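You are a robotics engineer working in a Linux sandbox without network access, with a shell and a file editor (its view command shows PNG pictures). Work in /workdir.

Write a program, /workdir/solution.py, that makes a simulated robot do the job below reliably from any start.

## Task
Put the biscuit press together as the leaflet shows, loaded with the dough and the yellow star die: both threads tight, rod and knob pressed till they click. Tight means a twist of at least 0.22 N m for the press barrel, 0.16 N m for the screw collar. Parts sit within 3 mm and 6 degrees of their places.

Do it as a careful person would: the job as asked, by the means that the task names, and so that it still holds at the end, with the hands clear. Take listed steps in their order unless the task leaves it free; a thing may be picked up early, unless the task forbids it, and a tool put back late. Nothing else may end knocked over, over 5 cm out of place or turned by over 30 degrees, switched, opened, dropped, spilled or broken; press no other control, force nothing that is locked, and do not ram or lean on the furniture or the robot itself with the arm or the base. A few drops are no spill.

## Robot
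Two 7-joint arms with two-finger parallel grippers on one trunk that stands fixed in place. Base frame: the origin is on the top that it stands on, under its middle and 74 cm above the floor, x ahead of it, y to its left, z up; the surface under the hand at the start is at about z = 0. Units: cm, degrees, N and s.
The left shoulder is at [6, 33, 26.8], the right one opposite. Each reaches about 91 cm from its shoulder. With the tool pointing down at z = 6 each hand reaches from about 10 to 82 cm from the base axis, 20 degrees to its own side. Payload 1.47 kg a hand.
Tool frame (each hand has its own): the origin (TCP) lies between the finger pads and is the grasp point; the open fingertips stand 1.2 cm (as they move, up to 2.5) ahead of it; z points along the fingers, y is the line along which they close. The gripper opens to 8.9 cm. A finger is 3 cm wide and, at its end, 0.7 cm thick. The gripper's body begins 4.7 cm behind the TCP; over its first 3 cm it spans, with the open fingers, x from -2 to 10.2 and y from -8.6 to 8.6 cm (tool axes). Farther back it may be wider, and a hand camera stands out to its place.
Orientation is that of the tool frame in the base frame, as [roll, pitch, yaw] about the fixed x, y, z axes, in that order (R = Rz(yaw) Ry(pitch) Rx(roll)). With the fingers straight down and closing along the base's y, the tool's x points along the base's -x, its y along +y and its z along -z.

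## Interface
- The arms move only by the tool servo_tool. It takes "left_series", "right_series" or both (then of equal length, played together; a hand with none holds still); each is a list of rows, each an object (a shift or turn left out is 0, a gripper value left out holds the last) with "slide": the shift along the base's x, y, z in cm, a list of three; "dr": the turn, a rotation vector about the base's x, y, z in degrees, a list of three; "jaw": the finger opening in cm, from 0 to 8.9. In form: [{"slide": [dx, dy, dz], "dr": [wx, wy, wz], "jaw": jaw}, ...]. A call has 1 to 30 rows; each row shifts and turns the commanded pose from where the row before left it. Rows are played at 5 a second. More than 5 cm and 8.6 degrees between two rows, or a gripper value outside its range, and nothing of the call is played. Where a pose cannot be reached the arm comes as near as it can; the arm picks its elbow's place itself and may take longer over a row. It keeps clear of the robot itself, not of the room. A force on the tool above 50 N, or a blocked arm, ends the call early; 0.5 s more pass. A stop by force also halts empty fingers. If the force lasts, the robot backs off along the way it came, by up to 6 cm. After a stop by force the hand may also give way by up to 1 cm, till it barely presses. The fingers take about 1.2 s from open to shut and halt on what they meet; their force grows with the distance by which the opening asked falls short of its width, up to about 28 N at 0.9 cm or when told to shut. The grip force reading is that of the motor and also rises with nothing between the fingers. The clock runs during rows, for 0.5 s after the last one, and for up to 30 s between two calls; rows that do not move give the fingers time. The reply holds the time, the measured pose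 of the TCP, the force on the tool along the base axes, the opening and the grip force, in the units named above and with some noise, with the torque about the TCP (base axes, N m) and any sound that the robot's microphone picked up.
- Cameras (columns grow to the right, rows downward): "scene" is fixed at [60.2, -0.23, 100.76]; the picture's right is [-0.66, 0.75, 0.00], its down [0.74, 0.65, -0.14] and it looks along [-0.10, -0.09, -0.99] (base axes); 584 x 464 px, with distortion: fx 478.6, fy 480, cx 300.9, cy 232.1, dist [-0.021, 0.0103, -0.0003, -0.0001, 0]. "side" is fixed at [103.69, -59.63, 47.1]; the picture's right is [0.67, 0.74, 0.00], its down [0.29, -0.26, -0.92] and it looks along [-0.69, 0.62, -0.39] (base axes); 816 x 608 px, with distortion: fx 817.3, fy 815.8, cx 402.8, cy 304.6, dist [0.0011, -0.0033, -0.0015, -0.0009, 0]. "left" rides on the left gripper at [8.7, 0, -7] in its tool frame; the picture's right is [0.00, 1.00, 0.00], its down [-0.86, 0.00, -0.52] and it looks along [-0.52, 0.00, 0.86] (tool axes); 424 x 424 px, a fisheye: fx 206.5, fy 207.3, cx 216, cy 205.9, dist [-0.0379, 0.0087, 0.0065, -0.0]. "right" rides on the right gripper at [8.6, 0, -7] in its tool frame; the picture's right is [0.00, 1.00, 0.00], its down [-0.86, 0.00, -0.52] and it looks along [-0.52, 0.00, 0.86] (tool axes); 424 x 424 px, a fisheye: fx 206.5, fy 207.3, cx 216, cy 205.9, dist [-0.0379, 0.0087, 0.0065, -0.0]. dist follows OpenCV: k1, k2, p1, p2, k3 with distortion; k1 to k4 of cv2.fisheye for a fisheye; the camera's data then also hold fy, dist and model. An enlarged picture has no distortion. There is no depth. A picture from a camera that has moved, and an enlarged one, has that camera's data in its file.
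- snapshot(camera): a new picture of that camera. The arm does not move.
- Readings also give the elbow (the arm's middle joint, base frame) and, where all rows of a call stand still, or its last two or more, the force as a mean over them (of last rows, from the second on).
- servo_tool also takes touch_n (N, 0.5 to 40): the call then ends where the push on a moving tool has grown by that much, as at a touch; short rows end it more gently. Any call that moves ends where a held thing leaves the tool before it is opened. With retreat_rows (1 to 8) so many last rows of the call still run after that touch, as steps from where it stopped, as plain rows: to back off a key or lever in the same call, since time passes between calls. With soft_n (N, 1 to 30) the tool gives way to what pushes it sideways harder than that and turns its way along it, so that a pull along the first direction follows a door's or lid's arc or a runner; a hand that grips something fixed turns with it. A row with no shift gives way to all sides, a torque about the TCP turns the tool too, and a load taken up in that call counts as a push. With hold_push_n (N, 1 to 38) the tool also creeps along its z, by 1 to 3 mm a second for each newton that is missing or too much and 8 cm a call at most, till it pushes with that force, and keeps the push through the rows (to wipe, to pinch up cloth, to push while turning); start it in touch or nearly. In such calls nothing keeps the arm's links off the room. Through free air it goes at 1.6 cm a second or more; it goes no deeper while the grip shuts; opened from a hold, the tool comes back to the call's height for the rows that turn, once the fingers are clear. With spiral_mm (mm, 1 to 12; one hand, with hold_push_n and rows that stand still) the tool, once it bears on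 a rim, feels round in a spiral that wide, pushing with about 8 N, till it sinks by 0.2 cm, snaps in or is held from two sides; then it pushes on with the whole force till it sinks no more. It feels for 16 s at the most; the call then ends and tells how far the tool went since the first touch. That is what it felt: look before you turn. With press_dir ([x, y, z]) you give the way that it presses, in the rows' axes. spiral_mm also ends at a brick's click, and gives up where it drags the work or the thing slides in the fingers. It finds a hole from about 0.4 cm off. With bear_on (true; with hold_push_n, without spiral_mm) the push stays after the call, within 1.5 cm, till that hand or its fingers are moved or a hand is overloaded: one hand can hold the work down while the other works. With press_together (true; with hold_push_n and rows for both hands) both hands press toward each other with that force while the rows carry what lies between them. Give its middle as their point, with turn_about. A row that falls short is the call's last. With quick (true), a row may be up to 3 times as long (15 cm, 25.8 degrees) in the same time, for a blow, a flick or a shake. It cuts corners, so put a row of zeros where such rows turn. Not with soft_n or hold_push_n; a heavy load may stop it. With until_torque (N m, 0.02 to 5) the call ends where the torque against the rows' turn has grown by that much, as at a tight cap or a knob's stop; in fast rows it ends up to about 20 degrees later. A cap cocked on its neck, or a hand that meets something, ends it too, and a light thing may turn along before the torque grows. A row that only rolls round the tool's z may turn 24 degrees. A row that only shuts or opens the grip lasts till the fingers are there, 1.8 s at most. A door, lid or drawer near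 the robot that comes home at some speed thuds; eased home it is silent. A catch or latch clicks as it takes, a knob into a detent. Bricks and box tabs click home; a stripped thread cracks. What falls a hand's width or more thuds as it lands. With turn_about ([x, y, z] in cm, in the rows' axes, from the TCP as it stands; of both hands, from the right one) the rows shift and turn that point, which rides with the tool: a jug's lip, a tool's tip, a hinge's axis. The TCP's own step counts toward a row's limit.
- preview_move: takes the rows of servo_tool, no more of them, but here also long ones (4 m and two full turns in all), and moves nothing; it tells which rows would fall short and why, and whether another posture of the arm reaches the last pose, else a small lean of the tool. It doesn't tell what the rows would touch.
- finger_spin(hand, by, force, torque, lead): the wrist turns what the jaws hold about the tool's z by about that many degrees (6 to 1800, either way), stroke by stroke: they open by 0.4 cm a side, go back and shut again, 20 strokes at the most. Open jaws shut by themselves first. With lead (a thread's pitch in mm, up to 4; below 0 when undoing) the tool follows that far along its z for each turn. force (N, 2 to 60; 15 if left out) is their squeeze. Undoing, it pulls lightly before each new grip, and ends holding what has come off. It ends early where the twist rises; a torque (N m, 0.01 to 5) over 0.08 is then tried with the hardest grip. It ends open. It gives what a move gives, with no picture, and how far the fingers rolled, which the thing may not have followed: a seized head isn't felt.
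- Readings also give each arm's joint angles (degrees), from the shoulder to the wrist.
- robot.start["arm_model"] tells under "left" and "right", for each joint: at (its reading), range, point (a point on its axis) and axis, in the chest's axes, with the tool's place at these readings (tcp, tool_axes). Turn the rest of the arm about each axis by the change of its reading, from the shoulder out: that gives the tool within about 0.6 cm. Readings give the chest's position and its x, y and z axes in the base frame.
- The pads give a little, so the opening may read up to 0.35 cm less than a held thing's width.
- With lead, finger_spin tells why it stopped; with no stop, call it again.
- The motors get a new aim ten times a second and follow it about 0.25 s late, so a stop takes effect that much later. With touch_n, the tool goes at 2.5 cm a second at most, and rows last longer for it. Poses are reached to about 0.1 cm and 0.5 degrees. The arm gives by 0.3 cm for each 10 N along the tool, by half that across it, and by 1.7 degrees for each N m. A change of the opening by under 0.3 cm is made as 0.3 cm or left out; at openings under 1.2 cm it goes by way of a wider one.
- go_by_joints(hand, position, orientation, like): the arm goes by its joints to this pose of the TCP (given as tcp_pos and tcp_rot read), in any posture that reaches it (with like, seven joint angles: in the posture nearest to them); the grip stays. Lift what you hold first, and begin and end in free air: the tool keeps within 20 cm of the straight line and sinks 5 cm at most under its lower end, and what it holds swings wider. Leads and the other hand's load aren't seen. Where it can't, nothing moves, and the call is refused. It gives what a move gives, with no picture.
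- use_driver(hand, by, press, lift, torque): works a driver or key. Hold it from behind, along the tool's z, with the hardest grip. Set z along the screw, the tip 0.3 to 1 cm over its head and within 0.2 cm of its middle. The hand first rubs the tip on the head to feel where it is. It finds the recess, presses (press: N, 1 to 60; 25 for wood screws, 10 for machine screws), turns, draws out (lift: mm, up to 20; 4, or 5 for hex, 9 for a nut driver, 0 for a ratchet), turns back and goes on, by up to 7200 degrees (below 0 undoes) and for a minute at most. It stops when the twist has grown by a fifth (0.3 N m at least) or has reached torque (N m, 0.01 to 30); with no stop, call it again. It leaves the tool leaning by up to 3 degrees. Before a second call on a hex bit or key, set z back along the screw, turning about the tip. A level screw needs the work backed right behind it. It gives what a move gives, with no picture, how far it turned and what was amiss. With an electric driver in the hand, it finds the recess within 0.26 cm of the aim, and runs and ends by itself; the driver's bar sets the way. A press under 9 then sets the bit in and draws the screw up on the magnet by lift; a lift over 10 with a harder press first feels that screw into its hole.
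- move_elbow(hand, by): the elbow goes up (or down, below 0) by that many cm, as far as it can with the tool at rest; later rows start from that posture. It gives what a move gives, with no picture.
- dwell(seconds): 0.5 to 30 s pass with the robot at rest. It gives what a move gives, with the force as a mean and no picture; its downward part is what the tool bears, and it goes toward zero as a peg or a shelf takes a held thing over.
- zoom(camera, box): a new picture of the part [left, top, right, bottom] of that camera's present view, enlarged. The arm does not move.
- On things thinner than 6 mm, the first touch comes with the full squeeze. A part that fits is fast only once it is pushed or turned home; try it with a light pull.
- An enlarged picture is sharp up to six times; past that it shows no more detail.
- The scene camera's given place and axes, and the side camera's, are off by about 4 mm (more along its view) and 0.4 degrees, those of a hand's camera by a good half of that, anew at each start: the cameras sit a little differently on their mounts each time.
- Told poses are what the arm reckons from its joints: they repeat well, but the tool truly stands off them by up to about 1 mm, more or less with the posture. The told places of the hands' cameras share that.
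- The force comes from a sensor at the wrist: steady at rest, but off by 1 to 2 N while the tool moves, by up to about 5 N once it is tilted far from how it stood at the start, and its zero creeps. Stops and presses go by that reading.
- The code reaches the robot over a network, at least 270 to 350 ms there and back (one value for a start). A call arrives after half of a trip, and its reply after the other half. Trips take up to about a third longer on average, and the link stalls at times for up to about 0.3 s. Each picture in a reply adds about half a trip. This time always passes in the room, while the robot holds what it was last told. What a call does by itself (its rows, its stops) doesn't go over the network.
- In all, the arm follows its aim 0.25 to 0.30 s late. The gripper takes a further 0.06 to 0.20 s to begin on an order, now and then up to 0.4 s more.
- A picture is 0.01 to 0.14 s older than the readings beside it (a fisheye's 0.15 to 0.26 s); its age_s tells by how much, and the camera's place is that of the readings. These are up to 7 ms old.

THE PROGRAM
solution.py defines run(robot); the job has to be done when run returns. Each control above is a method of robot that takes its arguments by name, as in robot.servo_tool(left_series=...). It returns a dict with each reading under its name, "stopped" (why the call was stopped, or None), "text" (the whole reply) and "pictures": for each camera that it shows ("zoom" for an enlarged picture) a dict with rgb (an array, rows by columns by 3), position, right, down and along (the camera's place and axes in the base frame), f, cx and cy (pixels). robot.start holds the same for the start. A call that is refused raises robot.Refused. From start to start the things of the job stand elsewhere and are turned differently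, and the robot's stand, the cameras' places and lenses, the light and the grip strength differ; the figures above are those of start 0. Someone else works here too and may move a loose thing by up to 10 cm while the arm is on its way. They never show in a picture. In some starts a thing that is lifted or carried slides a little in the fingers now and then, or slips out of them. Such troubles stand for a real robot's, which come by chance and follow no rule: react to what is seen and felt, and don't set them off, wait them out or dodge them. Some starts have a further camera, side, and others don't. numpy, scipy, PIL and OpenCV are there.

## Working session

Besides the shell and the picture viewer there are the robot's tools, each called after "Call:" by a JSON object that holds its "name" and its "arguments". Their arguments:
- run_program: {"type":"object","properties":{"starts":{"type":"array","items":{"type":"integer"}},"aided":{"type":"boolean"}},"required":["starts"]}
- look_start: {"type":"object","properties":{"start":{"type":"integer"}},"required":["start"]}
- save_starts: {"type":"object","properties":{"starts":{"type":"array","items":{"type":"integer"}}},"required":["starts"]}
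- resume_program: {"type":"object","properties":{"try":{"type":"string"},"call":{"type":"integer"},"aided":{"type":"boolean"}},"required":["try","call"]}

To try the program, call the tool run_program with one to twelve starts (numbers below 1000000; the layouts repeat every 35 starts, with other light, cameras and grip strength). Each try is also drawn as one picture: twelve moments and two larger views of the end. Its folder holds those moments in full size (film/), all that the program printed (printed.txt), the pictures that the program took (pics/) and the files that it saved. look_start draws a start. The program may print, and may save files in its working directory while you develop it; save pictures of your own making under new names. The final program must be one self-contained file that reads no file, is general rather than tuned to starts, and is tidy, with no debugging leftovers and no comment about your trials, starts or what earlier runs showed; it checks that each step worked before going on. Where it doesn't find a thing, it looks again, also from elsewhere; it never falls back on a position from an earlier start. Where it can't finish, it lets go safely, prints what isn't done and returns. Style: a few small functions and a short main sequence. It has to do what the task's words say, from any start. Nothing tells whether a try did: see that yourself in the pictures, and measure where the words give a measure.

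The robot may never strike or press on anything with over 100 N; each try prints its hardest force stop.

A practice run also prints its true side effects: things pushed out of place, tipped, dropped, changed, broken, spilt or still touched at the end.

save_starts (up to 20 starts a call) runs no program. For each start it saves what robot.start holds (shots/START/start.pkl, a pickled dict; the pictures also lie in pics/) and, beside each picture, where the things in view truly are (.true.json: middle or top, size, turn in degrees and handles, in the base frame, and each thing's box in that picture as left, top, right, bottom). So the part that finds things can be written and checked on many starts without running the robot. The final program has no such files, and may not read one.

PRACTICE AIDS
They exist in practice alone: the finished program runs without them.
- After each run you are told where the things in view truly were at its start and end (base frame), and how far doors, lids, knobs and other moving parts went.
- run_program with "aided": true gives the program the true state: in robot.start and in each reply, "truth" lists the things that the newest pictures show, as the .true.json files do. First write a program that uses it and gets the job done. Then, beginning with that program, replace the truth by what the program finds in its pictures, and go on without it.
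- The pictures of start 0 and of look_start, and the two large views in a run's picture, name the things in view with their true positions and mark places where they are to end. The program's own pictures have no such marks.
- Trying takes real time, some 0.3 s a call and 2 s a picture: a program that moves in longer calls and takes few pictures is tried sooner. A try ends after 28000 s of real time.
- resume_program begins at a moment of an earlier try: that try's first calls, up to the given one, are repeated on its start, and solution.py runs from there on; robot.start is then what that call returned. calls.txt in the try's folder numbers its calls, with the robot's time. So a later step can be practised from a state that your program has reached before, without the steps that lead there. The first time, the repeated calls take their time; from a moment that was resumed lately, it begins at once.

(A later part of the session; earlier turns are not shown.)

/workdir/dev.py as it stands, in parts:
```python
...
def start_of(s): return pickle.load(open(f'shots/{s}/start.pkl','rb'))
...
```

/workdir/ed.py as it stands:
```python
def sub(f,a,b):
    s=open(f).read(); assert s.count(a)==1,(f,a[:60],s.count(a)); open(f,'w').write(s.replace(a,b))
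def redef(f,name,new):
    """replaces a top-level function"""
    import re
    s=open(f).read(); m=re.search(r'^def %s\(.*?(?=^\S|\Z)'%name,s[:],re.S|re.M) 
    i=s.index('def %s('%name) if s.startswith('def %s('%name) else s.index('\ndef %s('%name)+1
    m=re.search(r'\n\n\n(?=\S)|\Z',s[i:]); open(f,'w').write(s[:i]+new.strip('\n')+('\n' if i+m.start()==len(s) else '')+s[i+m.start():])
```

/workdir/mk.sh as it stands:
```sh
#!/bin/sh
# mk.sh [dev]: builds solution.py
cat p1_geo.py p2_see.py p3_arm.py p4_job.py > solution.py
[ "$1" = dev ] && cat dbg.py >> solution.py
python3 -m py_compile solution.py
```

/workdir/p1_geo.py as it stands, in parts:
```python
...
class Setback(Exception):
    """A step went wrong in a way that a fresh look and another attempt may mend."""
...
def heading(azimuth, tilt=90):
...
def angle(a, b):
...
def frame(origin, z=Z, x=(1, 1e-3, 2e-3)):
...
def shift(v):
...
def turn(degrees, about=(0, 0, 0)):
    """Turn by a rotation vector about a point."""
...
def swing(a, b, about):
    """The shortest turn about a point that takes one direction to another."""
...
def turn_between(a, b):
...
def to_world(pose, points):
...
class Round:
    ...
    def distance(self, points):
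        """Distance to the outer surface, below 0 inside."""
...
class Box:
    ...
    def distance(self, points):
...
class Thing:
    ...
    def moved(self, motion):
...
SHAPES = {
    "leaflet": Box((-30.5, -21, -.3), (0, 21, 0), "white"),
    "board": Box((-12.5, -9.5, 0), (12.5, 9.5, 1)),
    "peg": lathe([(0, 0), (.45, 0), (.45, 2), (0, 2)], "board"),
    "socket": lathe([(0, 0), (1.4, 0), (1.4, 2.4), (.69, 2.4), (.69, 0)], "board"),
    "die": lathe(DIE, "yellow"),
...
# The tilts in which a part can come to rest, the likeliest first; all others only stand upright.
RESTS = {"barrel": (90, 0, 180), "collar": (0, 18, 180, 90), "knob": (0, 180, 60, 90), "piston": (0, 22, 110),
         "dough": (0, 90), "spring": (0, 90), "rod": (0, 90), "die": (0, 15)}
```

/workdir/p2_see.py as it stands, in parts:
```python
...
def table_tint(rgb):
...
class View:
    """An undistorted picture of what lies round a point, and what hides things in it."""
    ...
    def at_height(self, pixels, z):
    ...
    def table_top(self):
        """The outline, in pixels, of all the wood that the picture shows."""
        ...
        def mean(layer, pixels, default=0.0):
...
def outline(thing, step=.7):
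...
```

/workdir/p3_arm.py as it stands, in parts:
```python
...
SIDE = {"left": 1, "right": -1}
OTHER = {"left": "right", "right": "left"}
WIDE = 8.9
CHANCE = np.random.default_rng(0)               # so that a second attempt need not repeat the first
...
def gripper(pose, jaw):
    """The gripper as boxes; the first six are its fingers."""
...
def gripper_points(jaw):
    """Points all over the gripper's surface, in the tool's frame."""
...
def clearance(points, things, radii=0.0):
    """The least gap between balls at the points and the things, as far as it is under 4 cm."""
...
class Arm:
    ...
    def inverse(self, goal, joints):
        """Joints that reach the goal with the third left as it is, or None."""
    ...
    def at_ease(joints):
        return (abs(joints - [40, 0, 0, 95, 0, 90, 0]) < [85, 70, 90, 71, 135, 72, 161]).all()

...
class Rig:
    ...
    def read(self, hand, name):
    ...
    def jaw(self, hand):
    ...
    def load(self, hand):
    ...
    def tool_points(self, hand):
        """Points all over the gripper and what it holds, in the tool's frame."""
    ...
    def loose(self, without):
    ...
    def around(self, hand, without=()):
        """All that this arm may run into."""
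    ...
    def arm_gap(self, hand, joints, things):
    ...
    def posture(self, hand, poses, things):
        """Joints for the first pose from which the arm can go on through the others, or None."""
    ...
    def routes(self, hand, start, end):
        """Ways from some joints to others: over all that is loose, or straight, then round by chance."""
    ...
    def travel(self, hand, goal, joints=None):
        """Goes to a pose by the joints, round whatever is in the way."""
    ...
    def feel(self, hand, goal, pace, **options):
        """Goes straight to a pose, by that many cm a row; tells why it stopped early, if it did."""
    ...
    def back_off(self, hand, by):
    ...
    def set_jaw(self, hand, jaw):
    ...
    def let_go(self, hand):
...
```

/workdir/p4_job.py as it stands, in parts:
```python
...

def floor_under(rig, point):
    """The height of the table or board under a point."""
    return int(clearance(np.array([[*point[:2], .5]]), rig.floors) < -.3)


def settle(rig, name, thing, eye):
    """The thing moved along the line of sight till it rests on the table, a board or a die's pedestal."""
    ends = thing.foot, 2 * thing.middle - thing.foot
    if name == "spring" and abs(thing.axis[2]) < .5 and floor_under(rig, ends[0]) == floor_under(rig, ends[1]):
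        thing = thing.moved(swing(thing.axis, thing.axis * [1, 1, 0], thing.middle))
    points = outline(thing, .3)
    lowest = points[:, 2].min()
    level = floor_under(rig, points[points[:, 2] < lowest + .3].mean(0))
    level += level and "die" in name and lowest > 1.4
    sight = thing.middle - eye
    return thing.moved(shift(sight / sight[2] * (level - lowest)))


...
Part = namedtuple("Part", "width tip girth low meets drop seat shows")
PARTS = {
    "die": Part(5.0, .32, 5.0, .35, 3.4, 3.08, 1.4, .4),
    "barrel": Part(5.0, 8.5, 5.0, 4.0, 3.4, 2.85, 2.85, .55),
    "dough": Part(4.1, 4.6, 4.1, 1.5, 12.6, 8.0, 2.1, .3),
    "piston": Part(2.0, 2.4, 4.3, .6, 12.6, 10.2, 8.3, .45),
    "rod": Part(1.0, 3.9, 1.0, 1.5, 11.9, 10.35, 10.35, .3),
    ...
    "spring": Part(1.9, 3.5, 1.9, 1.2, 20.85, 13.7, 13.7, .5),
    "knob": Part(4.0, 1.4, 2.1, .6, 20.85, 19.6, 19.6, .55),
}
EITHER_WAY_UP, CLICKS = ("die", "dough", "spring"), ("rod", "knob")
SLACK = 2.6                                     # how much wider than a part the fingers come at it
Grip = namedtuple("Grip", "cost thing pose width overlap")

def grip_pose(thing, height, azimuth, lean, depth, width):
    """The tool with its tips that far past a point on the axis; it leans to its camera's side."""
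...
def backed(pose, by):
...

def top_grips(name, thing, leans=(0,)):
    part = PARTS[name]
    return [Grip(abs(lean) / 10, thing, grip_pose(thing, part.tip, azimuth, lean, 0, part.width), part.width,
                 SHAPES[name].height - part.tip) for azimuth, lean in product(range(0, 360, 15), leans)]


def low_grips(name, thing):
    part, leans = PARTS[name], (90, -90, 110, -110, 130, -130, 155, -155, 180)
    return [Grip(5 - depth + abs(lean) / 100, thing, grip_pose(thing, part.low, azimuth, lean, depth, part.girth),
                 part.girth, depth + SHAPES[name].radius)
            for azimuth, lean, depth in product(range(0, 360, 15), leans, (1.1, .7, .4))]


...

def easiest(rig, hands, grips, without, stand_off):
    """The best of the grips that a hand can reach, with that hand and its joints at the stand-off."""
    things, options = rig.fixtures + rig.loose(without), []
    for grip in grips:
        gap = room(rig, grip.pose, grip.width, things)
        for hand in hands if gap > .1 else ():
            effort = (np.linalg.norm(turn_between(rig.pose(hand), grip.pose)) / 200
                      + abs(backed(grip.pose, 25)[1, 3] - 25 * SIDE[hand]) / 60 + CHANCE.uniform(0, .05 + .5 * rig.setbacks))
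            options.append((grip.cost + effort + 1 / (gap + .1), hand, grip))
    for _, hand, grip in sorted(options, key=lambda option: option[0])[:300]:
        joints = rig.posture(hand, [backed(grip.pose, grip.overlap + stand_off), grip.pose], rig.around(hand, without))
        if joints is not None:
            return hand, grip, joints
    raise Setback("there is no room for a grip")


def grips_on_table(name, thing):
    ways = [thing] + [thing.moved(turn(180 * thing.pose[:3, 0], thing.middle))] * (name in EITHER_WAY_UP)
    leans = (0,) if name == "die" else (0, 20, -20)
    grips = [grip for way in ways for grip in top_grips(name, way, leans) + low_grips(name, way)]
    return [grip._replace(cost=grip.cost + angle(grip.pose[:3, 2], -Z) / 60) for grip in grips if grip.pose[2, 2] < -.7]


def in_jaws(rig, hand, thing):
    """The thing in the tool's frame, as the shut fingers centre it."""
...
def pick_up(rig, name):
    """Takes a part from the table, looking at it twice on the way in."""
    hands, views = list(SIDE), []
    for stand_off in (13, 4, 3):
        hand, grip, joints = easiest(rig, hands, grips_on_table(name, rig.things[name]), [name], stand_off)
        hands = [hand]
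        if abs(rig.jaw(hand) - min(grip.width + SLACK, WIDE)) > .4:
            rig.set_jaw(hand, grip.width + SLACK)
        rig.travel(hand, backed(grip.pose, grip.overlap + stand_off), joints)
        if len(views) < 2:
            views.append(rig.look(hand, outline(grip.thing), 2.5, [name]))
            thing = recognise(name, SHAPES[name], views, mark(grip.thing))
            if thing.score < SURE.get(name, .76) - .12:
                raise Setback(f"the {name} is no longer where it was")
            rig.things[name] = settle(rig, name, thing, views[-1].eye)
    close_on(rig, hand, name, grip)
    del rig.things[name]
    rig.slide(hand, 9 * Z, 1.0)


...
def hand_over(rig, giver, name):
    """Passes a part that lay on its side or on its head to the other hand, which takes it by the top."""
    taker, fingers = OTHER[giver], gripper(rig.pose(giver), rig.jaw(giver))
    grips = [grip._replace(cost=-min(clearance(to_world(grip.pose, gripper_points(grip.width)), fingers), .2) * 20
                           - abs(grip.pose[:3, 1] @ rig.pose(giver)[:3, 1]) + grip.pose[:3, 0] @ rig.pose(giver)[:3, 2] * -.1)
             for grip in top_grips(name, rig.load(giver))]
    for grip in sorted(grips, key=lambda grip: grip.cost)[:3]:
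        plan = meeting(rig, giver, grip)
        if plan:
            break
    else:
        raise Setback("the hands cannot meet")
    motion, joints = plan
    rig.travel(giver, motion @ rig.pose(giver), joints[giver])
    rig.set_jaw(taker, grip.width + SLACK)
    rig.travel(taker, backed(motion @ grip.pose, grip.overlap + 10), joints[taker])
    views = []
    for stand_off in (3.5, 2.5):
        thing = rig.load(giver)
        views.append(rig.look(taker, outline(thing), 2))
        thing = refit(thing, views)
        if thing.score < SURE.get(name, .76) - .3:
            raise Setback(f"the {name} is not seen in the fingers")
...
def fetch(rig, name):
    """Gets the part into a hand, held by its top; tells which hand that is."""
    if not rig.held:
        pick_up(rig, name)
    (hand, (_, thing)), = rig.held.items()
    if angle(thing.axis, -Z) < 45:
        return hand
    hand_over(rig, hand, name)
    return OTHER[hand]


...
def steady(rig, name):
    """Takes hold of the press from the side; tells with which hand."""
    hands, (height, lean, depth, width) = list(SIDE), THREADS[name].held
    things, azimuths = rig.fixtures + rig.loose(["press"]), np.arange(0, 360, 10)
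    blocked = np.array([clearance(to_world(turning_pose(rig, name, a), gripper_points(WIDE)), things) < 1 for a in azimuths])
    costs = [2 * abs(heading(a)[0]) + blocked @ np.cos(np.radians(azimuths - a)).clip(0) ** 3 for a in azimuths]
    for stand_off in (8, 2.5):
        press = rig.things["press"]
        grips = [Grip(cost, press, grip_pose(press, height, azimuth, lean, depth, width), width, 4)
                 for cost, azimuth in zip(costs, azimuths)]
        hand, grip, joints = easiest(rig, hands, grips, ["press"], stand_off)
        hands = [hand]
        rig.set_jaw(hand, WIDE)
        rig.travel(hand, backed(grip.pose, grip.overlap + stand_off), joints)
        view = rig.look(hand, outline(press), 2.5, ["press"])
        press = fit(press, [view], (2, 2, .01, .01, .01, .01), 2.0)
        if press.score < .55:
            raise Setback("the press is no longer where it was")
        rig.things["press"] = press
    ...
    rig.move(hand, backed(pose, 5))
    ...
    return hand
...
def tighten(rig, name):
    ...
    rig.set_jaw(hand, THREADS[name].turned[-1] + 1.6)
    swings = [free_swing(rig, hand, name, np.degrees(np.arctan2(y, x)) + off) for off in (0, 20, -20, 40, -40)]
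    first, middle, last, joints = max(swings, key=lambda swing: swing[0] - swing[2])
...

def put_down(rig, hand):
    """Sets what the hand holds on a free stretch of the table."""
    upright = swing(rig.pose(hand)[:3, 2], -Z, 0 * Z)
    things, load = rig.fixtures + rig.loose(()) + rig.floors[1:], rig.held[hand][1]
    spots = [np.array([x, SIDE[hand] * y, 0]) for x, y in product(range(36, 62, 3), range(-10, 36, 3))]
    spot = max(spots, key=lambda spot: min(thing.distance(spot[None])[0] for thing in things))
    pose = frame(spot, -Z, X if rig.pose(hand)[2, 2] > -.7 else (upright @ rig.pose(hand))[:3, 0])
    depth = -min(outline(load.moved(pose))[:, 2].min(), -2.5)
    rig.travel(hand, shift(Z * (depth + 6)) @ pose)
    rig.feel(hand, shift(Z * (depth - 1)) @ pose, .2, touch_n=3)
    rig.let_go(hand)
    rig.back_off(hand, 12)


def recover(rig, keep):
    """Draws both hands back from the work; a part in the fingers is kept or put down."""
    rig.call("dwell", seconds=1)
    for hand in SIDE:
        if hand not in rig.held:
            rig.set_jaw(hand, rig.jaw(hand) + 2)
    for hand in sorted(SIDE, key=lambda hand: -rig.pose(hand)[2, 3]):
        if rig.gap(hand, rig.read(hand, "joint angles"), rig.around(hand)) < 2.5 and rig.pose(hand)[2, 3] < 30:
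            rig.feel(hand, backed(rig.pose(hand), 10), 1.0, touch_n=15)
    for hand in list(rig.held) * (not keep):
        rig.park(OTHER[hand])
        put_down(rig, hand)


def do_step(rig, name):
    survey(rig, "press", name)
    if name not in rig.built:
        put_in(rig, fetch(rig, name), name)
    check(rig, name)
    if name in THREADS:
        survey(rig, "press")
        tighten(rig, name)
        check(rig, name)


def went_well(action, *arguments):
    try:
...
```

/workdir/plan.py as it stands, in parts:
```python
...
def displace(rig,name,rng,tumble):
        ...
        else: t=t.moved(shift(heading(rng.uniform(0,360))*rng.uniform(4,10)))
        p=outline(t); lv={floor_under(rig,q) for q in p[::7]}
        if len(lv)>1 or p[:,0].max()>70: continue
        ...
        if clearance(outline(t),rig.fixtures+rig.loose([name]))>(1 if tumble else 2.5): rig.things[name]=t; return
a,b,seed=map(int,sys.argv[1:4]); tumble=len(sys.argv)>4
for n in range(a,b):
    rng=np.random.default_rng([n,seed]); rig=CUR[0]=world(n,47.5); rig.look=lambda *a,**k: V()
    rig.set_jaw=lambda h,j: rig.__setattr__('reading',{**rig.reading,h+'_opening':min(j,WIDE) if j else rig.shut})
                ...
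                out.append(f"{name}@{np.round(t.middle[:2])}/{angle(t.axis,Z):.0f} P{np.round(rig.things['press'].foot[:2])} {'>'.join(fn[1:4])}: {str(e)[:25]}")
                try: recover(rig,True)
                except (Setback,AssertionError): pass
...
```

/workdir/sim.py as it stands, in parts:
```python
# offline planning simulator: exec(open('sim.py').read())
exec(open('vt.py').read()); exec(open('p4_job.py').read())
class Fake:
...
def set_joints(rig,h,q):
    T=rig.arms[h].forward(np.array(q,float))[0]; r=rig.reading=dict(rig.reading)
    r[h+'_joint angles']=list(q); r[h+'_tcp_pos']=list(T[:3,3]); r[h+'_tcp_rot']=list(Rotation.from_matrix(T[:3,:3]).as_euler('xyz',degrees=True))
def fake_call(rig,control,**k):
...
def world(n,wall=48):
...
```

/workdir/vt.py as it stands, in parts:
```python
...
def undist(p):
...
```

View /workdir/v/a.jpg

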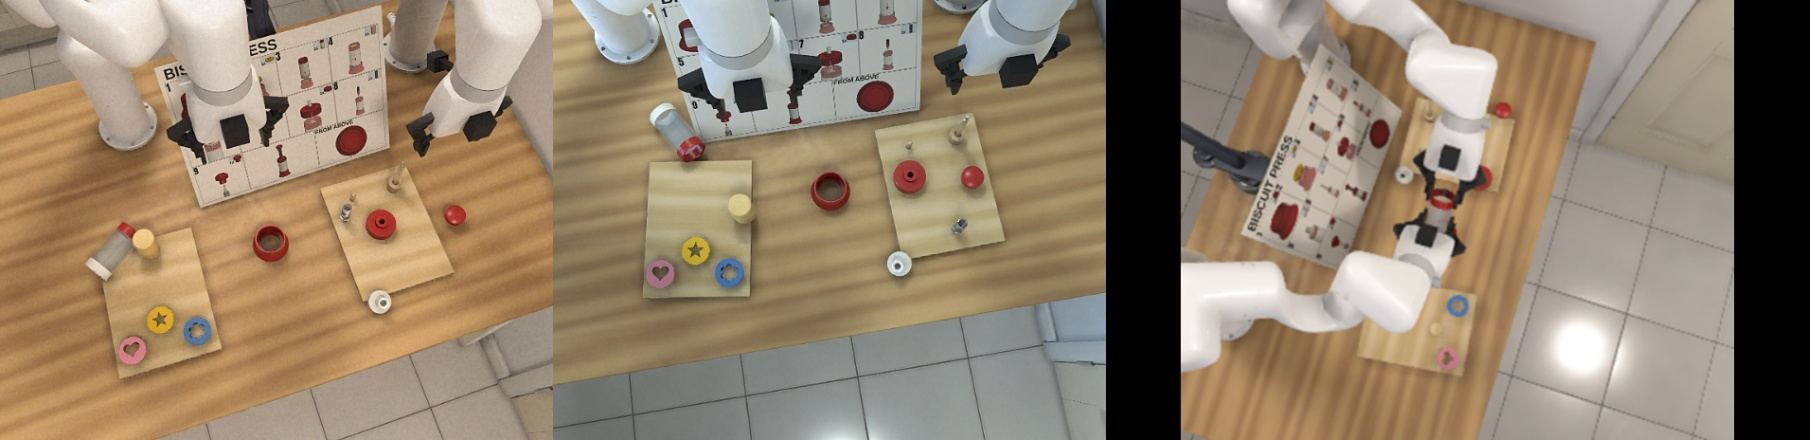

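```bash
cd /workdir && python3 - <<'E'
from ed import *
f='p4_job.py'
redef(f,'floor_under','''
def floor_under(rig, points):
    """The height of the table or board under each point."""
    points = np.atleast_2d(points) * [1, 1, 0] + Z / 2
    return (np.min([floor.distance(points) for floor in rig.floors], axis=0) < -.3).astype(int)
''')
sub(f,'''    ends = thing.foot, 2 * thing.middle - thing.foot
    if name == "spring" and abs(thing.axis[2]) < .5 and floor_under(rig, ends[0]) == floor_under(rig, ends[1]):
''','''    ends = [thing.foot, 2 * thing.middle - thing.foot]
    if name == "spring" and abs(thing.axis[2]) < .5 and np.ptp(floor_under(rig, ends)) == 0:
''')
sub(f,'lowest + .3].mean(0))\n','lowest + .3].mean(0))[0]\n')
sub(f,'''Grip = namedtuple("Grip", "cost thing pose width overlap")''','''# overlap: how far the part reaches in between the fingers; opening: how wide they are on the way in.
Grip = namedtuple("Grip", "cost thing pose width overlap opening")''')
redef(f,'top_grips','''
def top_grips(name, thing, leans=(0,)):
    part = PARTS[name]
    return [Grip(abs(lean) / 10, thing, grip_pose(thing, part.tip, azimuth, lean, 0, part.width), part.width,
                 SHAPES[name].height - part.tip, part.width + SLACK)
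            for azimuth, lean in product(range(0, 360, 15), leans)]
''')
redef(f,'low_grips','''
def side_grips(name, thing):
    """Grips from above across a lying or upturned part, best those that leave its top free."""
    part, shape, grips = PARTS[name], SHAPES[name], []
    heights = [part.low, *np.arange(2, shape.height - 1.7, 2.2)]
    for azimuth, lean, sign in product(range(0, 360, 15), (70, 90, 110, 130, 155, 180), (1, -1)):
        pose = grip_pose(thing, 0, azimuth, sign * lean, 0, part.girth)
        for height, depth, corner in product(heights, (1.1, .7, .4), (0, .8)) if pose[2, 2] < -.7 else ():
            cost = 5 - depth + corner + .8 * abs(height - part.low) + lean / 100 + (lean < 90)
            if corner == 0 or abs(pose[2, 0]) > .25:
                placed = shift(height * thing.axis) @ pose @ shift([corner * np.sign(pose[2, 0]), 0, depth])
                grips.append(Grip(cost, thing, placed, part.girth, depth + shape.radius, part.girth + SLACK))
    return grips
''')
redef(f,'room','''
def room(rig, grip, things):
    """How much room the gripper has as it comes in open and then shuts."""
    wide = gripper_points(min(grip.opening, WIDE))
    points = to_world(grip.pose, np.vstack([gripper_points(grip.width), wide, wide[::3] - 3 * Z, wide[::3] - 7 * Z]))
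    return min(clearance(points, things), 6 * clearance(points, rig.floors), 1.5)


def effort(rig, hand, pose):
    """How awkward the pose is for that hand; after setbacks, chance has a greater say."""
    return (np.linalg.norm(turn_between(rig.pose(hand), pose)) / 200 + abs(backed(pose, 25)[1, 3] - 25 * SIDE[hand]) / 60
            + CHANCE.uniform(0, .05 + .5 * rig.setbacks))
''')
redef(f,'easiest','''
def easiest(rig, hands, grips, without, stand_off):
    """The best of the grips that a hand can reach, with that hand and its joints at the stand-off."""
    things, least, best = rig.fixtures + rig.loose(without), np.inf, None
    options = [(grip.cost + effort(rig, hand, grip.pose), hand, grip) for grip in grips for hand in hands]
    for cost, hand, grip in sorted(options, key=lambda option: option[0]):
        gap = room(rig, grip, things) if cost + .6 < least else 0
        if gap > .1 and cost + 1 / (gap + .1) < least:
            way = [backed(grip.pose, grip.overlap + stand_off), grip.pose]
            joints = rig.posture(hand, way, rig.around(hand, without))
            if joints is not None:
                least, best = cost + 1 / (gap + .1), (hand, grip, joints)
    if best is None:
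        raise Setback("there is no room for a grip")
    return best
''')
redef(f,'grips_on_table','''
def grips_on_table(name, thing):
    ways = [thing] + [thing.moved(turn(180 * thing.pose[:3, 0], thing.middle))] * (name in EITHER_WAY_UP)
    leans = (0,) if name == "die" else (0, 20, -20)
    return [grip._replace(cost=grip.cost + angle(grip.pose[:3, 2], -Z) / 60 + narrower, opening=grip.opening - narrower)
            for way in ways for grip in top_grips(name, way, leans) + side_grips(name, way)
            for narrower in (0, 1.4) if grip.pose[2, 2] < -.7]
''')
sub(f,'''        if abs(rig.jaw(hand) - min(grip.width + SLACK, WIDE)) > .4:
            rig.set_jaw(hand, grip.width + SLACK)
''','''        if abs(rig.jaw(hand) - min(grip.opening, WIDE)) > .4:
            rig.set_jaw(hand, grip.opening)
''')
redef(f,'meeting','''
def put_down(rig, hand):
    """Sets what the hand holds on a free, even stretch of the table or a board."""
    (name, load), things, places = rig.held[hand], rig.fixtures + rig.loose(()), []
    for azimuth in range(0, 360, 45):
        pose = frame(0 * Z, -Z, heading(azimuth))
        axis = load.moved(pose).axis
        pose = swing(axis, axis * (Z if abs(axis[2]) > .85 else 1 - Z), 0 * Z) @ pose
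        points = outline(load.moved(pose))
        lowest = min(points[:, 2].min(), to_world(pose, gripper_points(rig.jaw(hand)))[:, 2].min() - .2)
        for spot in product(range(38, 59, 4), range(-32, 33, 4), [-lowest]):
            floor = floor_under(rig, points * [1.3, 1.3, 1] + spot)
            gap, place = clearance(points + spot, things, 4), shift(spot + floor[0] * Z) @ pose
            if np.ptp(floor) == 0 and gap > -3:
                places.append(Grip(-gap, load.moved(place), place, rig.jaw(hand), 3, rig.jaw(hand) + 2.4))
    _, place, joints = easiest(rig, [hand], places, (), 3)
    rig.travel(hand, backed(place.pose, 6), joints)
    rig.feel(hand, shift(-.1 * Z) @ place.pose, .2, touch_n=3)
    rig.let_go(hand)
    rig.things[name] = place.thing
    rig.back_off(hand, 10)


def takers_grips(rig, giver, name):
    """The three best grips on the top of a held part that keep clear of the holding fingers."""
    given, grips = rig.pose(giver), []
    for grip in top_grips(name, rig.load(giver)):
        gap = clearance(to_world(grip.pose, gripper_points(grip.width)), gripper(given, rig.jaw(giver)))
        cost = -20 * min(gap, .2) - abs(grip.pose[:3, 1] @ given[:3, 1]) - .1 * grip.pose[:3, 0] @ given[:3, 2]
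        grips += [grip._replace(cost=cost)] * bool(gap > -.2)
    return sorted(grips, key=lambda grip: grip.cost)[:3]


def meeting(rig, giver, name):
    """Where the giver can hold its part out: the other hand's grip, the motion there and joints for both."""
    taker, given = OTHER[giver], rig.pose(giver)
    things = rig.floors + rig.fixtures + rig.loose(())
    for grip, z, roll, x, yaw in product(takers_grips(rig, giver, name), (24, 30, 36), (0, 30, -30, 90, -90, 180),
                                         (48, 55), (0, 20, -20)):
        towards, away = -given[:3, 2], -grip.pose[:3, 2]
        now = frame(grip.thing.middle, towards - away, towards + away + .01 * given[:3, 0])
        motion = frame([x, 0, z], heading(90 * SIDE[giver] + yaw), Z) @ turn(roll * Z) @ np.linalg.inv(now)
        poses = {giver: [motion @ given, backed(motion @ given, 9)],
                 taker: [backed(motion @ grip.pose, grip.overlap + 10), motion @ grip.pose]}
        if all(clearance(to_world(pose, gripper_points(WIDE)), things) > 3 for way in poses.values() for pose in way):
            joints = {hand: rig.posture(hand, way, things) for hand, way in poses.items()}
            if all(found is not None for found in joints.values()):
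                return grip, motion, joints
    put_down(rig, giver)
    raise Setback(f"the {name} had to be set down for a better grip")
''')
s=open(f).read(); i=s.index('    taker, fingers = OTHER[giver], gripper'); j=s.index('    rig.travel(giver, motion @')
s=s[:i]+'    taker, (grip, motion, joints) = OTHER[giver], meeting(rig, giver, name)\n'+s[j:]
i=s.rindex('def put_down'); j=s.index('def recover'); s=s[:i]+s[j:]
open(f,'w').write(s)
sub(f,'rig.set_jaw(taker, grip.width + SLACK)','rig.set_jaw(taker, grip.opening)')
sub(f,'if angle(thing.axis, -Z) < 45:','if angle(thing.axis, -Z) < 40:')
sub(f,'depth, width), width, 4)','depth, width), width, 4, WIDE)')
sub('plan.py',"lv={floor_under(rig,q) for q in p[::7]}","lv=set(floor_under(rig,p))")
sub('plan.py','''for n in range(a,b):''','''for n in (range(a,b) if b else [a]):''')
E
(for n in 1 12 15; do python3 plan.py $n 0 0; done) > /tmp/a.txt 2>&1 & for n in 17 19; do python3 plan.py $n 0 0; done > /tmp/b.txt 2>&1; wait; cat /tmp/a.txt /tmp/b.txt
```

```text
1
12
15 FAIL piston@[37. 32.]/22 P[42. -1.] fetch>pick_up>travel: there is no free way for 
17
19
```

```bash
cd /workdir && cat > /tmp/c.py <<'E'
exec(open('sim.py').read())
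rig=world(15,47.5); name='piston'
for k in list(PARTS)[:list(PARTS).index(name)]: rig.things.pop(k)
for so in (13,4,3):
    h,g,j=easiest(rig,['left'],grips_on_table(name,rig.things[name]),[name],so)
    rig.reading={**rig.reading,'left_opening':g.opening}
    th=rig.around(h); s=rig.read(h,'joint angles')
    print(so,np.round(s),np.round(j),g.pose[:3,2],g.pose[:3,0],rig.gap(h,s,th),rig.gap(h,j,th))
    try: rig.travel(h,backed(g.pose,g.overlap+so),j)
    except Setback as e:
        for r in list(rig.routes(h,s,j))[:5]:
            print(len(r),[round(float(rig.gap(h,q,th)),1) for a,b in pairwise(r) for q in np.linspace(a,b,6)])
        break
E
python3 - < /tmp/c.py
```

```text
Traceback (most recent call last):
  File "<stdin>", line 5, in <module>
  File "<string>", line 198, in easiest
Setback: there is no room for a grip
```

```bash
cd /workdir && cat > /tmp/c.py <<'E'
exec(open('sim.py').read())
rig=world(15,47.5); name='piston'
for k in list(PARTS)[:list(PARTS).index(name)]: rig.things.pop(k)
t=rig.things[name]; print(t.middle,t.axis,{k:np.round(v.middle,1) for k,v in rig.things.items()},[f.foot for f in rig.fixtures[3:]])
for so in (13,4,3):
    h,g,j=easiest(rig,list(SIDE) if so==13 else [h],grips_on_table(name,rig.things[name]),[name],so)
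    rig.reading={**rig.reading,h+'_opening':g.opening}
    th=rig.around(h); s=rig.read(h,'joint angles')
    print(h,so,np.round(s),np.round(j),g.pose[:3,2],g.pose[:3,0],rig.gap(h,s,th),rig.gap(h,j,th))
    try: rig.travel(h,backed(g.pose,g.overlap+so),j)
    except Setback as e:
        for r in list(rig.routes(h,s,j))[:5]:
            print(len(r),[round(float(rig.gap(h,q,th)),1) for a,b in pairwise(r) for q in np.linspace(a,b,6)])
        break
a=rig.arms['left']; around=rig.around('left',[name]); things=rig.fixtures+rig.loose([name])
ok=[g for g in grips_on_table(name,t) if room(rig,g,things)>.1]; print(len(ok))
for g in sorted(ok,key=lambda g:g.cost+angle(g.pose[:3,2],-Z)/10)[:30:6]:
    goal=g.pose; w=to_world(goal,-27*Z)-a.points[1]; b=np.degrees(np.arctan2(w[1],w[0]))*a.axes[0,2]
    for e in (0,15):
        j=a.inverse(goal,[b,0,e,110,0,70,0]); j2=None if j is None else a.inverse(backed(goal,g.overlap+13),j)
        print('  ',np.round(g.pose[:3,2],1),np.round(g.pose[:3,0],1),*[None if q is None else (np.round(q),round(float(rig.arm_gap('left',q,around)),1)) for q in (j,j2)])
E
python3 - < /tmp/c.py; python3 - <<'E'
import os; os.chdir('/workdir')
exec(open('vt.py').read())
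import glob
for n in range(20):
    p=start_of(n)['pictures']['scene']; v=View(undist(p),table_tint(p['rgb']),np.array([42.,0,0]))
    print(n,round(v.at_height(v.table_top(),0)[:,1].max(),1),end='; ')
E
```

```text
[36.6 31.8  2.4] [-0.3  -0.23  0.93] {'press': array([42.2, -1.3,  1.7]), 'piston': array([36.6, 31.8,  2.4]), 'spring': array([33.7, 15.6,  3.8]), 'rod': array([38. , 26. ,  6.3]), 'collar': array([50.3, 18. ,  2.3]), 'knob': array([46.4, 35. ,  1.6]), 'blue die': array([ 57. , -17.3,   2.4]), 'pink die': array([ 56.7, -29.3,   2.4])} [array([38., 17.,  1.]), array([38., 26.,  1.])]
right 13 [-10. -36.   0. 134.   0.  82. -10.] [ 70.  27.   0.  95. -18.  41. 121.] [ 0.3   0.23 -0.93] [ 0.76 -0.64  0.09] 3.7905988928011913 0.860130077592364
right 4 [ 70.  27.   0.  95. -18.  41. 121.] [  89.   39.  -30.   99.   60.   28. -110.] [ 0.08  0.49 -0.87] [-0.66  0.68  0.32] 0.860130077592364 0.8528541175095253
2 [0.9, 1.2, 0.1, 0.7, 0.2, 0.9]
3 [0.9, 0.9, -0.3, -0.9, -0.3, 0.5, 0.5, 1.0, 1.7, 2.4, 1.7, 0.9]
4 [0.9, -0.3, -1.3, -2.2, -2.7, -3.2, -3.2, -3.4, -2.7, -4.6, -4.7, -2.4, -2.4, -2.3, -4.6, -2.9, -0.0, 0.9]
3 [0.9, 1.5, 1.8, -0.3, -0.4, 0.7, 0.7, 1.5, 2.0, 2.6, 1.7, 0.9]
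4 [0.9, 0.8, -1.7, -1.7, -2.1, -2.6, -2.6, -2.3, -0.5, -1.1, -1.6, 0.5, 0.5, 1.0, 1.7, 2.4, 1.7, 0.9]
74
   [ 0.3  0.2 -0.9] [0.1 1.  0.3] (array([  2., -15.,   0., 171., -62.,  16., 143.]), -6.8) (array([ 26., -54.,   0., 170., -24.,  57., 119.]), -10.0)
   [ 0.3  0.2 -0.9] [0.1 1.  0.3] (array([-11., -16.,  15., 172., -55.,  12., 138.]), -6.8) (array([ 12., -56.,  15., 170.,  -8.,  53., 106.]), -10.0)
   [ 0.3  0.2 -0.9] [-0.9  0.2 -0.3] (array([   2.,  -15.,    0.,  171.,  -62.,   16., -127.]), -6.8) (array([  26.,  -54.,    0.,  170.,  -24.,   57., -151.]), -10.0)
   [ 0.3  0.2 -0.9] [-0.9  0.2 -0.3] (array([ -11.,  -16.,   15.,  172.,  -55.,   12., -132.]), -6.8) (array([  12.,  -56.,   15.,  170.,   -8.,   53., -164.]), -10.0)
   [ 0.3  0.2 -0.9] [ 0.9 -0.4  0.2] (array([  2., -15.,   0., 171., -62.,  16.,  38.]), -6.8) (array([ 26., -54.,   0., 170., -24.,  57.,  14.]), -10.0)
   [ 0.3  0.2 -0.9] [ 0.9 -0.4  0.2] (array([-11., -16.,  15., 172., -55.,  12.,  32.]), -6.8) (array([ 12., -56.,  15., 170.,  -8.,  53.,   1.]), -10.0)
   [ 0.2 -0.1 -1. ] [-0.2 -1.   0.1] None None
   [ 0.2 -0.1 -1. ] [-0.2 -1.   0.1] (array([  -6.,  -16.,   15.,  172.,   46.,   12., -137.]), -4.5) (array([ -23.,  -57.,   15.,  168.,   26.,   58., -127.]), -0.1)
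   [ 0.3  0.2 -0.9] [-0.9  0.4 -0.2] (array([   2.,  -15.,    0.,  171.,  -62.,   16., -142.]), -6.8) (array([  26.,  -54.,    0.,  170.,  -24.,   57., -166.]), -10.0)
   [ 0.3  0.2 -0.9] [-0.9  0.4 -0.2] (array([ -11.,  -16.,   15.,  172.,  -55.,   12., -147.]), -6.8) None
0 54.2; 1 58.7; 2 58.8; 3 57.2; 4 59.3; 5 52.9; 6 58.8; 7 59.2; 8 63.9; 9 44.8; 10 47.7; 11 48.2; 12 58.3; 13 59.6; 14 51.5; 15 58.0; 16 58.4; 17 49.1; 18 59.6; 19 58.8; 
```

```bash
cd /workdir && python3 - <<'E'
from ed import *
sub('plan.py','world(n,47.5)','world(n,[54,58,58,57,59,53,58,59,63,46,47.7,48,58,59,51,58,58,49,59,58][n])')
sub('p4_job.py','''    return (np.linalg.norm(turn_between(rig.pose(hand), pose)) / 200 + abs''','''    return (np.linalg.norm(turn_between(rig.pose(hand), pose)) / 150 + abs''')
E
(time timeout 570 python3 plan.py 0 10 1) > /tmp/a.txt 2>&1 & timeout 570 python3 plan.py 10 20 1 > /tmp/b.txt 2>&1; wait; cat /tmp/a.txt /tmp/b.txt
```

```text
0
1
2
3 piston@[29. 26.]/0 P[47. -5.] put_in>line_up>travel: there is no free way for 
4
5
6
7
8
9

real	2m48.650s
user	2m46.562s
sys	0m0.104s
10
11 collar@[50. -4.]/0 P[ 50. -15.] put_in>line_up>watch: there is no place from wh
12
13
14
15 piston@[28. 34.]/22 P[42. -1.] put_in>line_up>travel: there is no free way for 
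16
17
18
19
```

```bash
cd /workdir && (time timeout 570 python3 plan.py 0 10 2 t) > /tmp/a.txt 2>&1 & cd /workdir; timeout 570 python3 plan.py 10 20 2 t > /tmp/b.txt 2>&1; wait; cat /tmp/a.txt /tmp/b.txt
```

```text
0 FAIL knob@[ 31. -30.]/90 P[38. -6.] fetch>hand_over>meeting: the knob had to be set do
1
2
3
4
5
   die@[51. 14.]/15 P[47. -4.] put_in>line_up>watch: there is no place from wh
   FAIL rod@[33. 32.]/90 P[42. -4.] fetch>pick_up>easiest: there is no room for a gr
   FAIL knob@[ 46. -10.]/90 P[41. -4.] fetch>hand_over>meeting: the knob had to be set do
6
7 FAIL knob@[ 45. -25.]/90 P[53.  0.] fetch>hand_over>meeting: the knob had to be set do
8
   FAIL rod@[49.  4.]/90 P[43.  3.] fetch>pick_up>easiest: there is no room for a gr
   FAIL knob@[63. 30.]/90 P[43.  3.] fetch>hand_over>meeting: the knob had to be set do
9 FAIL knob@[46. -2.]/60 P[ 44. -11.] fetch>hand_over>meeting: the knob had to be set do

real	4m43.601s
user	4m41.106s
sys	0m0.156s
10
11 FAIL knob@[67. -4.]/90 P[ 41. -14.] fetch>hand_over>meeting: the knob had to be set do
12
   FAIL spring@[ 33. -16.]/90 P[44.  1.] fetch>pick_up>easiest: there is no room for a gr
   FAIL knob@[64. 16.]/90 P[44.  1.] fetch>hand_over>meeting: the knob had to be set do
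13 FAIL knob@[53. 21.]/90 P[48.  1.] fetch>hand_over>meeting: the knob had to be set do
14 FAIL knob@[ 61. -11.]/60 P[43. -1.] fetch>hand_over>meeting: the knob had to be set do
15 FAIL barrel@[46. 28.]/90 P[35.  2.] tighten: there is no room to turn 
16
17
   barrel@[66. 29.]/180 P[ 42. -12.] put_in>line_up>watch: there is no place from wh
   FAIL knob@[ 67. -23.]/60 P[ 42. -12.] fetch>hand_over>meeting: the knob had to be set do
18
   FAIL rod@[ 36. -13.]/90 P[45.  0.] fetch>pick_up>easiest: there is no room for a gr
   FAIL knob@[ 65. -15.]/90 P[45.  0.] fetch>hand_over>meeting: the knob had to be set do
19
```

```bash
cd /workdir && python3 - <<'E'
from ed import *
sub('p4_job.py','"knob": Part(4.0, 1.4, 2.1, .6,','"knob": Part(4.0, 1.4, 4.0, 2.1,')
sub('p1_geo.py','"piston": (0, 22, 110)','"piston": (0, 22, 110, 180)')
sub('plan.py','''                try: recover(rig,True)''','''                if not rig.setbacks: plot(rig,name,f'{n}_{name}')
                try: recover(rig,True)''')
sub('plan.py','''a,b,seed=map''','''def plot(rig,name,tag):
    im=np.full((300,480,3),255,np.uint8); P=lambda p:np.int32(np.c_[(p[:,1]+58)*4,p[:,0]*4])
    def dots(p,c):
        for u in P(p): cv2.circle(im,tuple(map(int,u)),1,c,-1)
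    for t in rig.floors[1:]+rig.fixtures[:1]+rig.fixtures[3:]: dots(outline(t),(150,150,150))
    for k,t in rig.things.items(): dots(outline(t),(0,0,255) if k==name else (255,0,0) if k=='press' else (0,120,0))
    for h in SIDE: dots(to_world(rig.pose(h),rig.tool_points(h))[::6],(0,0,0))
    cv2.line(im,(int((rig.wall+58)*4),0),(int((rig.wall+58)*4),300),(0,0,0)); cv2.putText(im,tag,(5,290),0,.6,(0,0,0)); cv2.imwrite(f'v/f_{tag}.png',im)
    import pickle; pickle.dump((rig.things,rig.built,rig.held,rig.wall,{k:v for k,v in rig.reading.items() if k!='pictures'}),open(f'v/f_{tag}.pkl','wb'))
a,b,seed=map''')
E
rm -f v/f_*; (for n in 5 8 12; do python3 plan.py $n 0 2 t; done) > /tmp/a.txt 2>&1 & for n in 15 17 18; do python3 plan.py $n 0 2 t; done > /tmp/b.txt 2>&1; wait; cat /tmp/a.txt /tmp/b.txt
cat > fm.py <<'E'
import cv2,glob,numpy as np
ims=[cv2.imread(f) for f in sorted(glob.glob('v/f_*.png'))]; ims+=[ims[0]*0]*(-len(ims)%3)
cv2.imwrite('v/a.png',np.vstack([np.hstack(ims[i:i+3]) for i in range(0,len(ims),3)]))
E
python3 fm.py
```

```text
5
   die@[51. 14.]/15 P[47. -4.] put_in>line_up>watch: there is no place from wh
   FAIL rod@[33. 32.]/90 P[42. -4.] fetch>pick_up>easiest: there is no room for a gr
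8
12 FAIL spring@[ 33. -16.]/90 P[44.  1.] fetch>pick_up>easiest: there is no room for a gr
15 FAIL barrel@[46. 28.]/90 P[35.  2.] tighten: there is no room to turn 
17 barrel@[66. 29.]/180 P[ 42. -12.] put_in>line_up>watch: there is no place from wh
18
```

View /workdir/v/a.png

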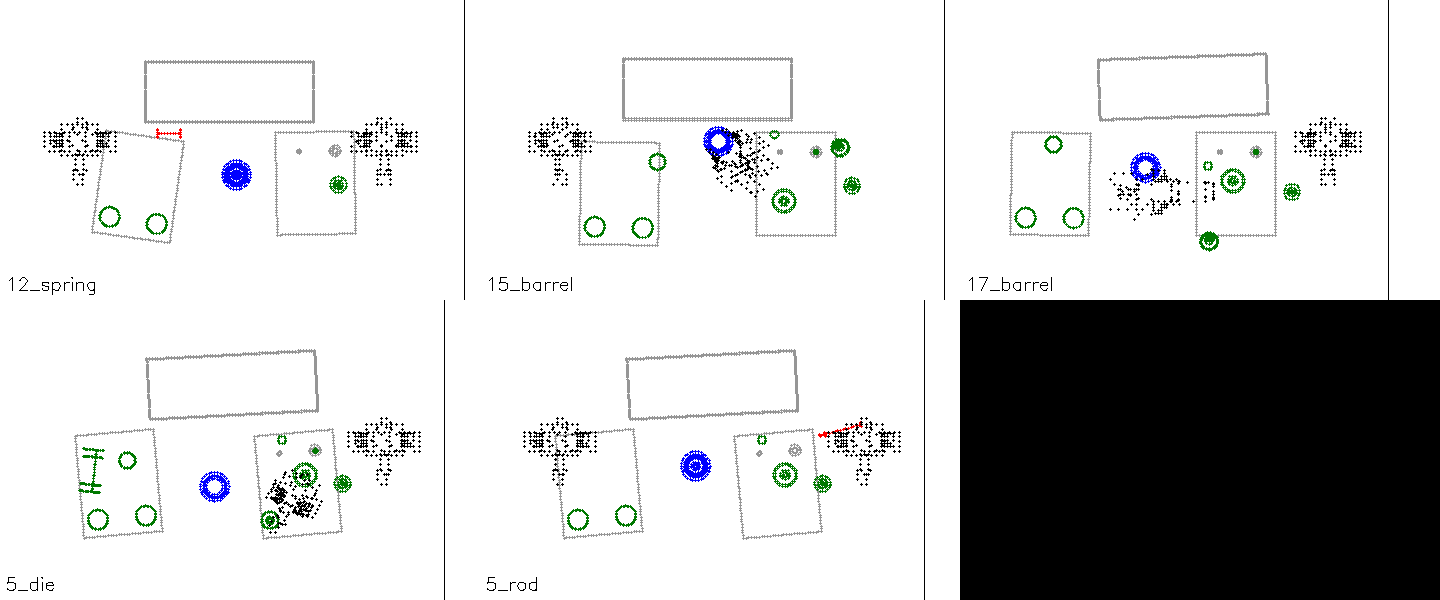

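```bash
cd /workdir && python3 - <<'E'
from ed import *
sub('p3_arm.py','[40, 0, 0, 95, 0, 90, 0]) < [85, 70, 90, 71, 135, 72, 161]','[40, 0, 0, 97, 0, 86, 0]) < [85, 70, 90, 73, 135, 76, 161]')
sub('p4_job.py','for off in (0, 20, -20, 40, -40)]','for off in (0, 20, -20, 40, -40, 60, -60, 80, -80)]')
E
rm -f v/f_*; python3 plan.py 5 0 2 t & python3 plan.py 15 0 2 t; wait; sh mk.sh dev
```

```text
15 FAIL barrel@[46. 28.]/90 P[35.  2.] tighten: there is no room to turn 
5
```

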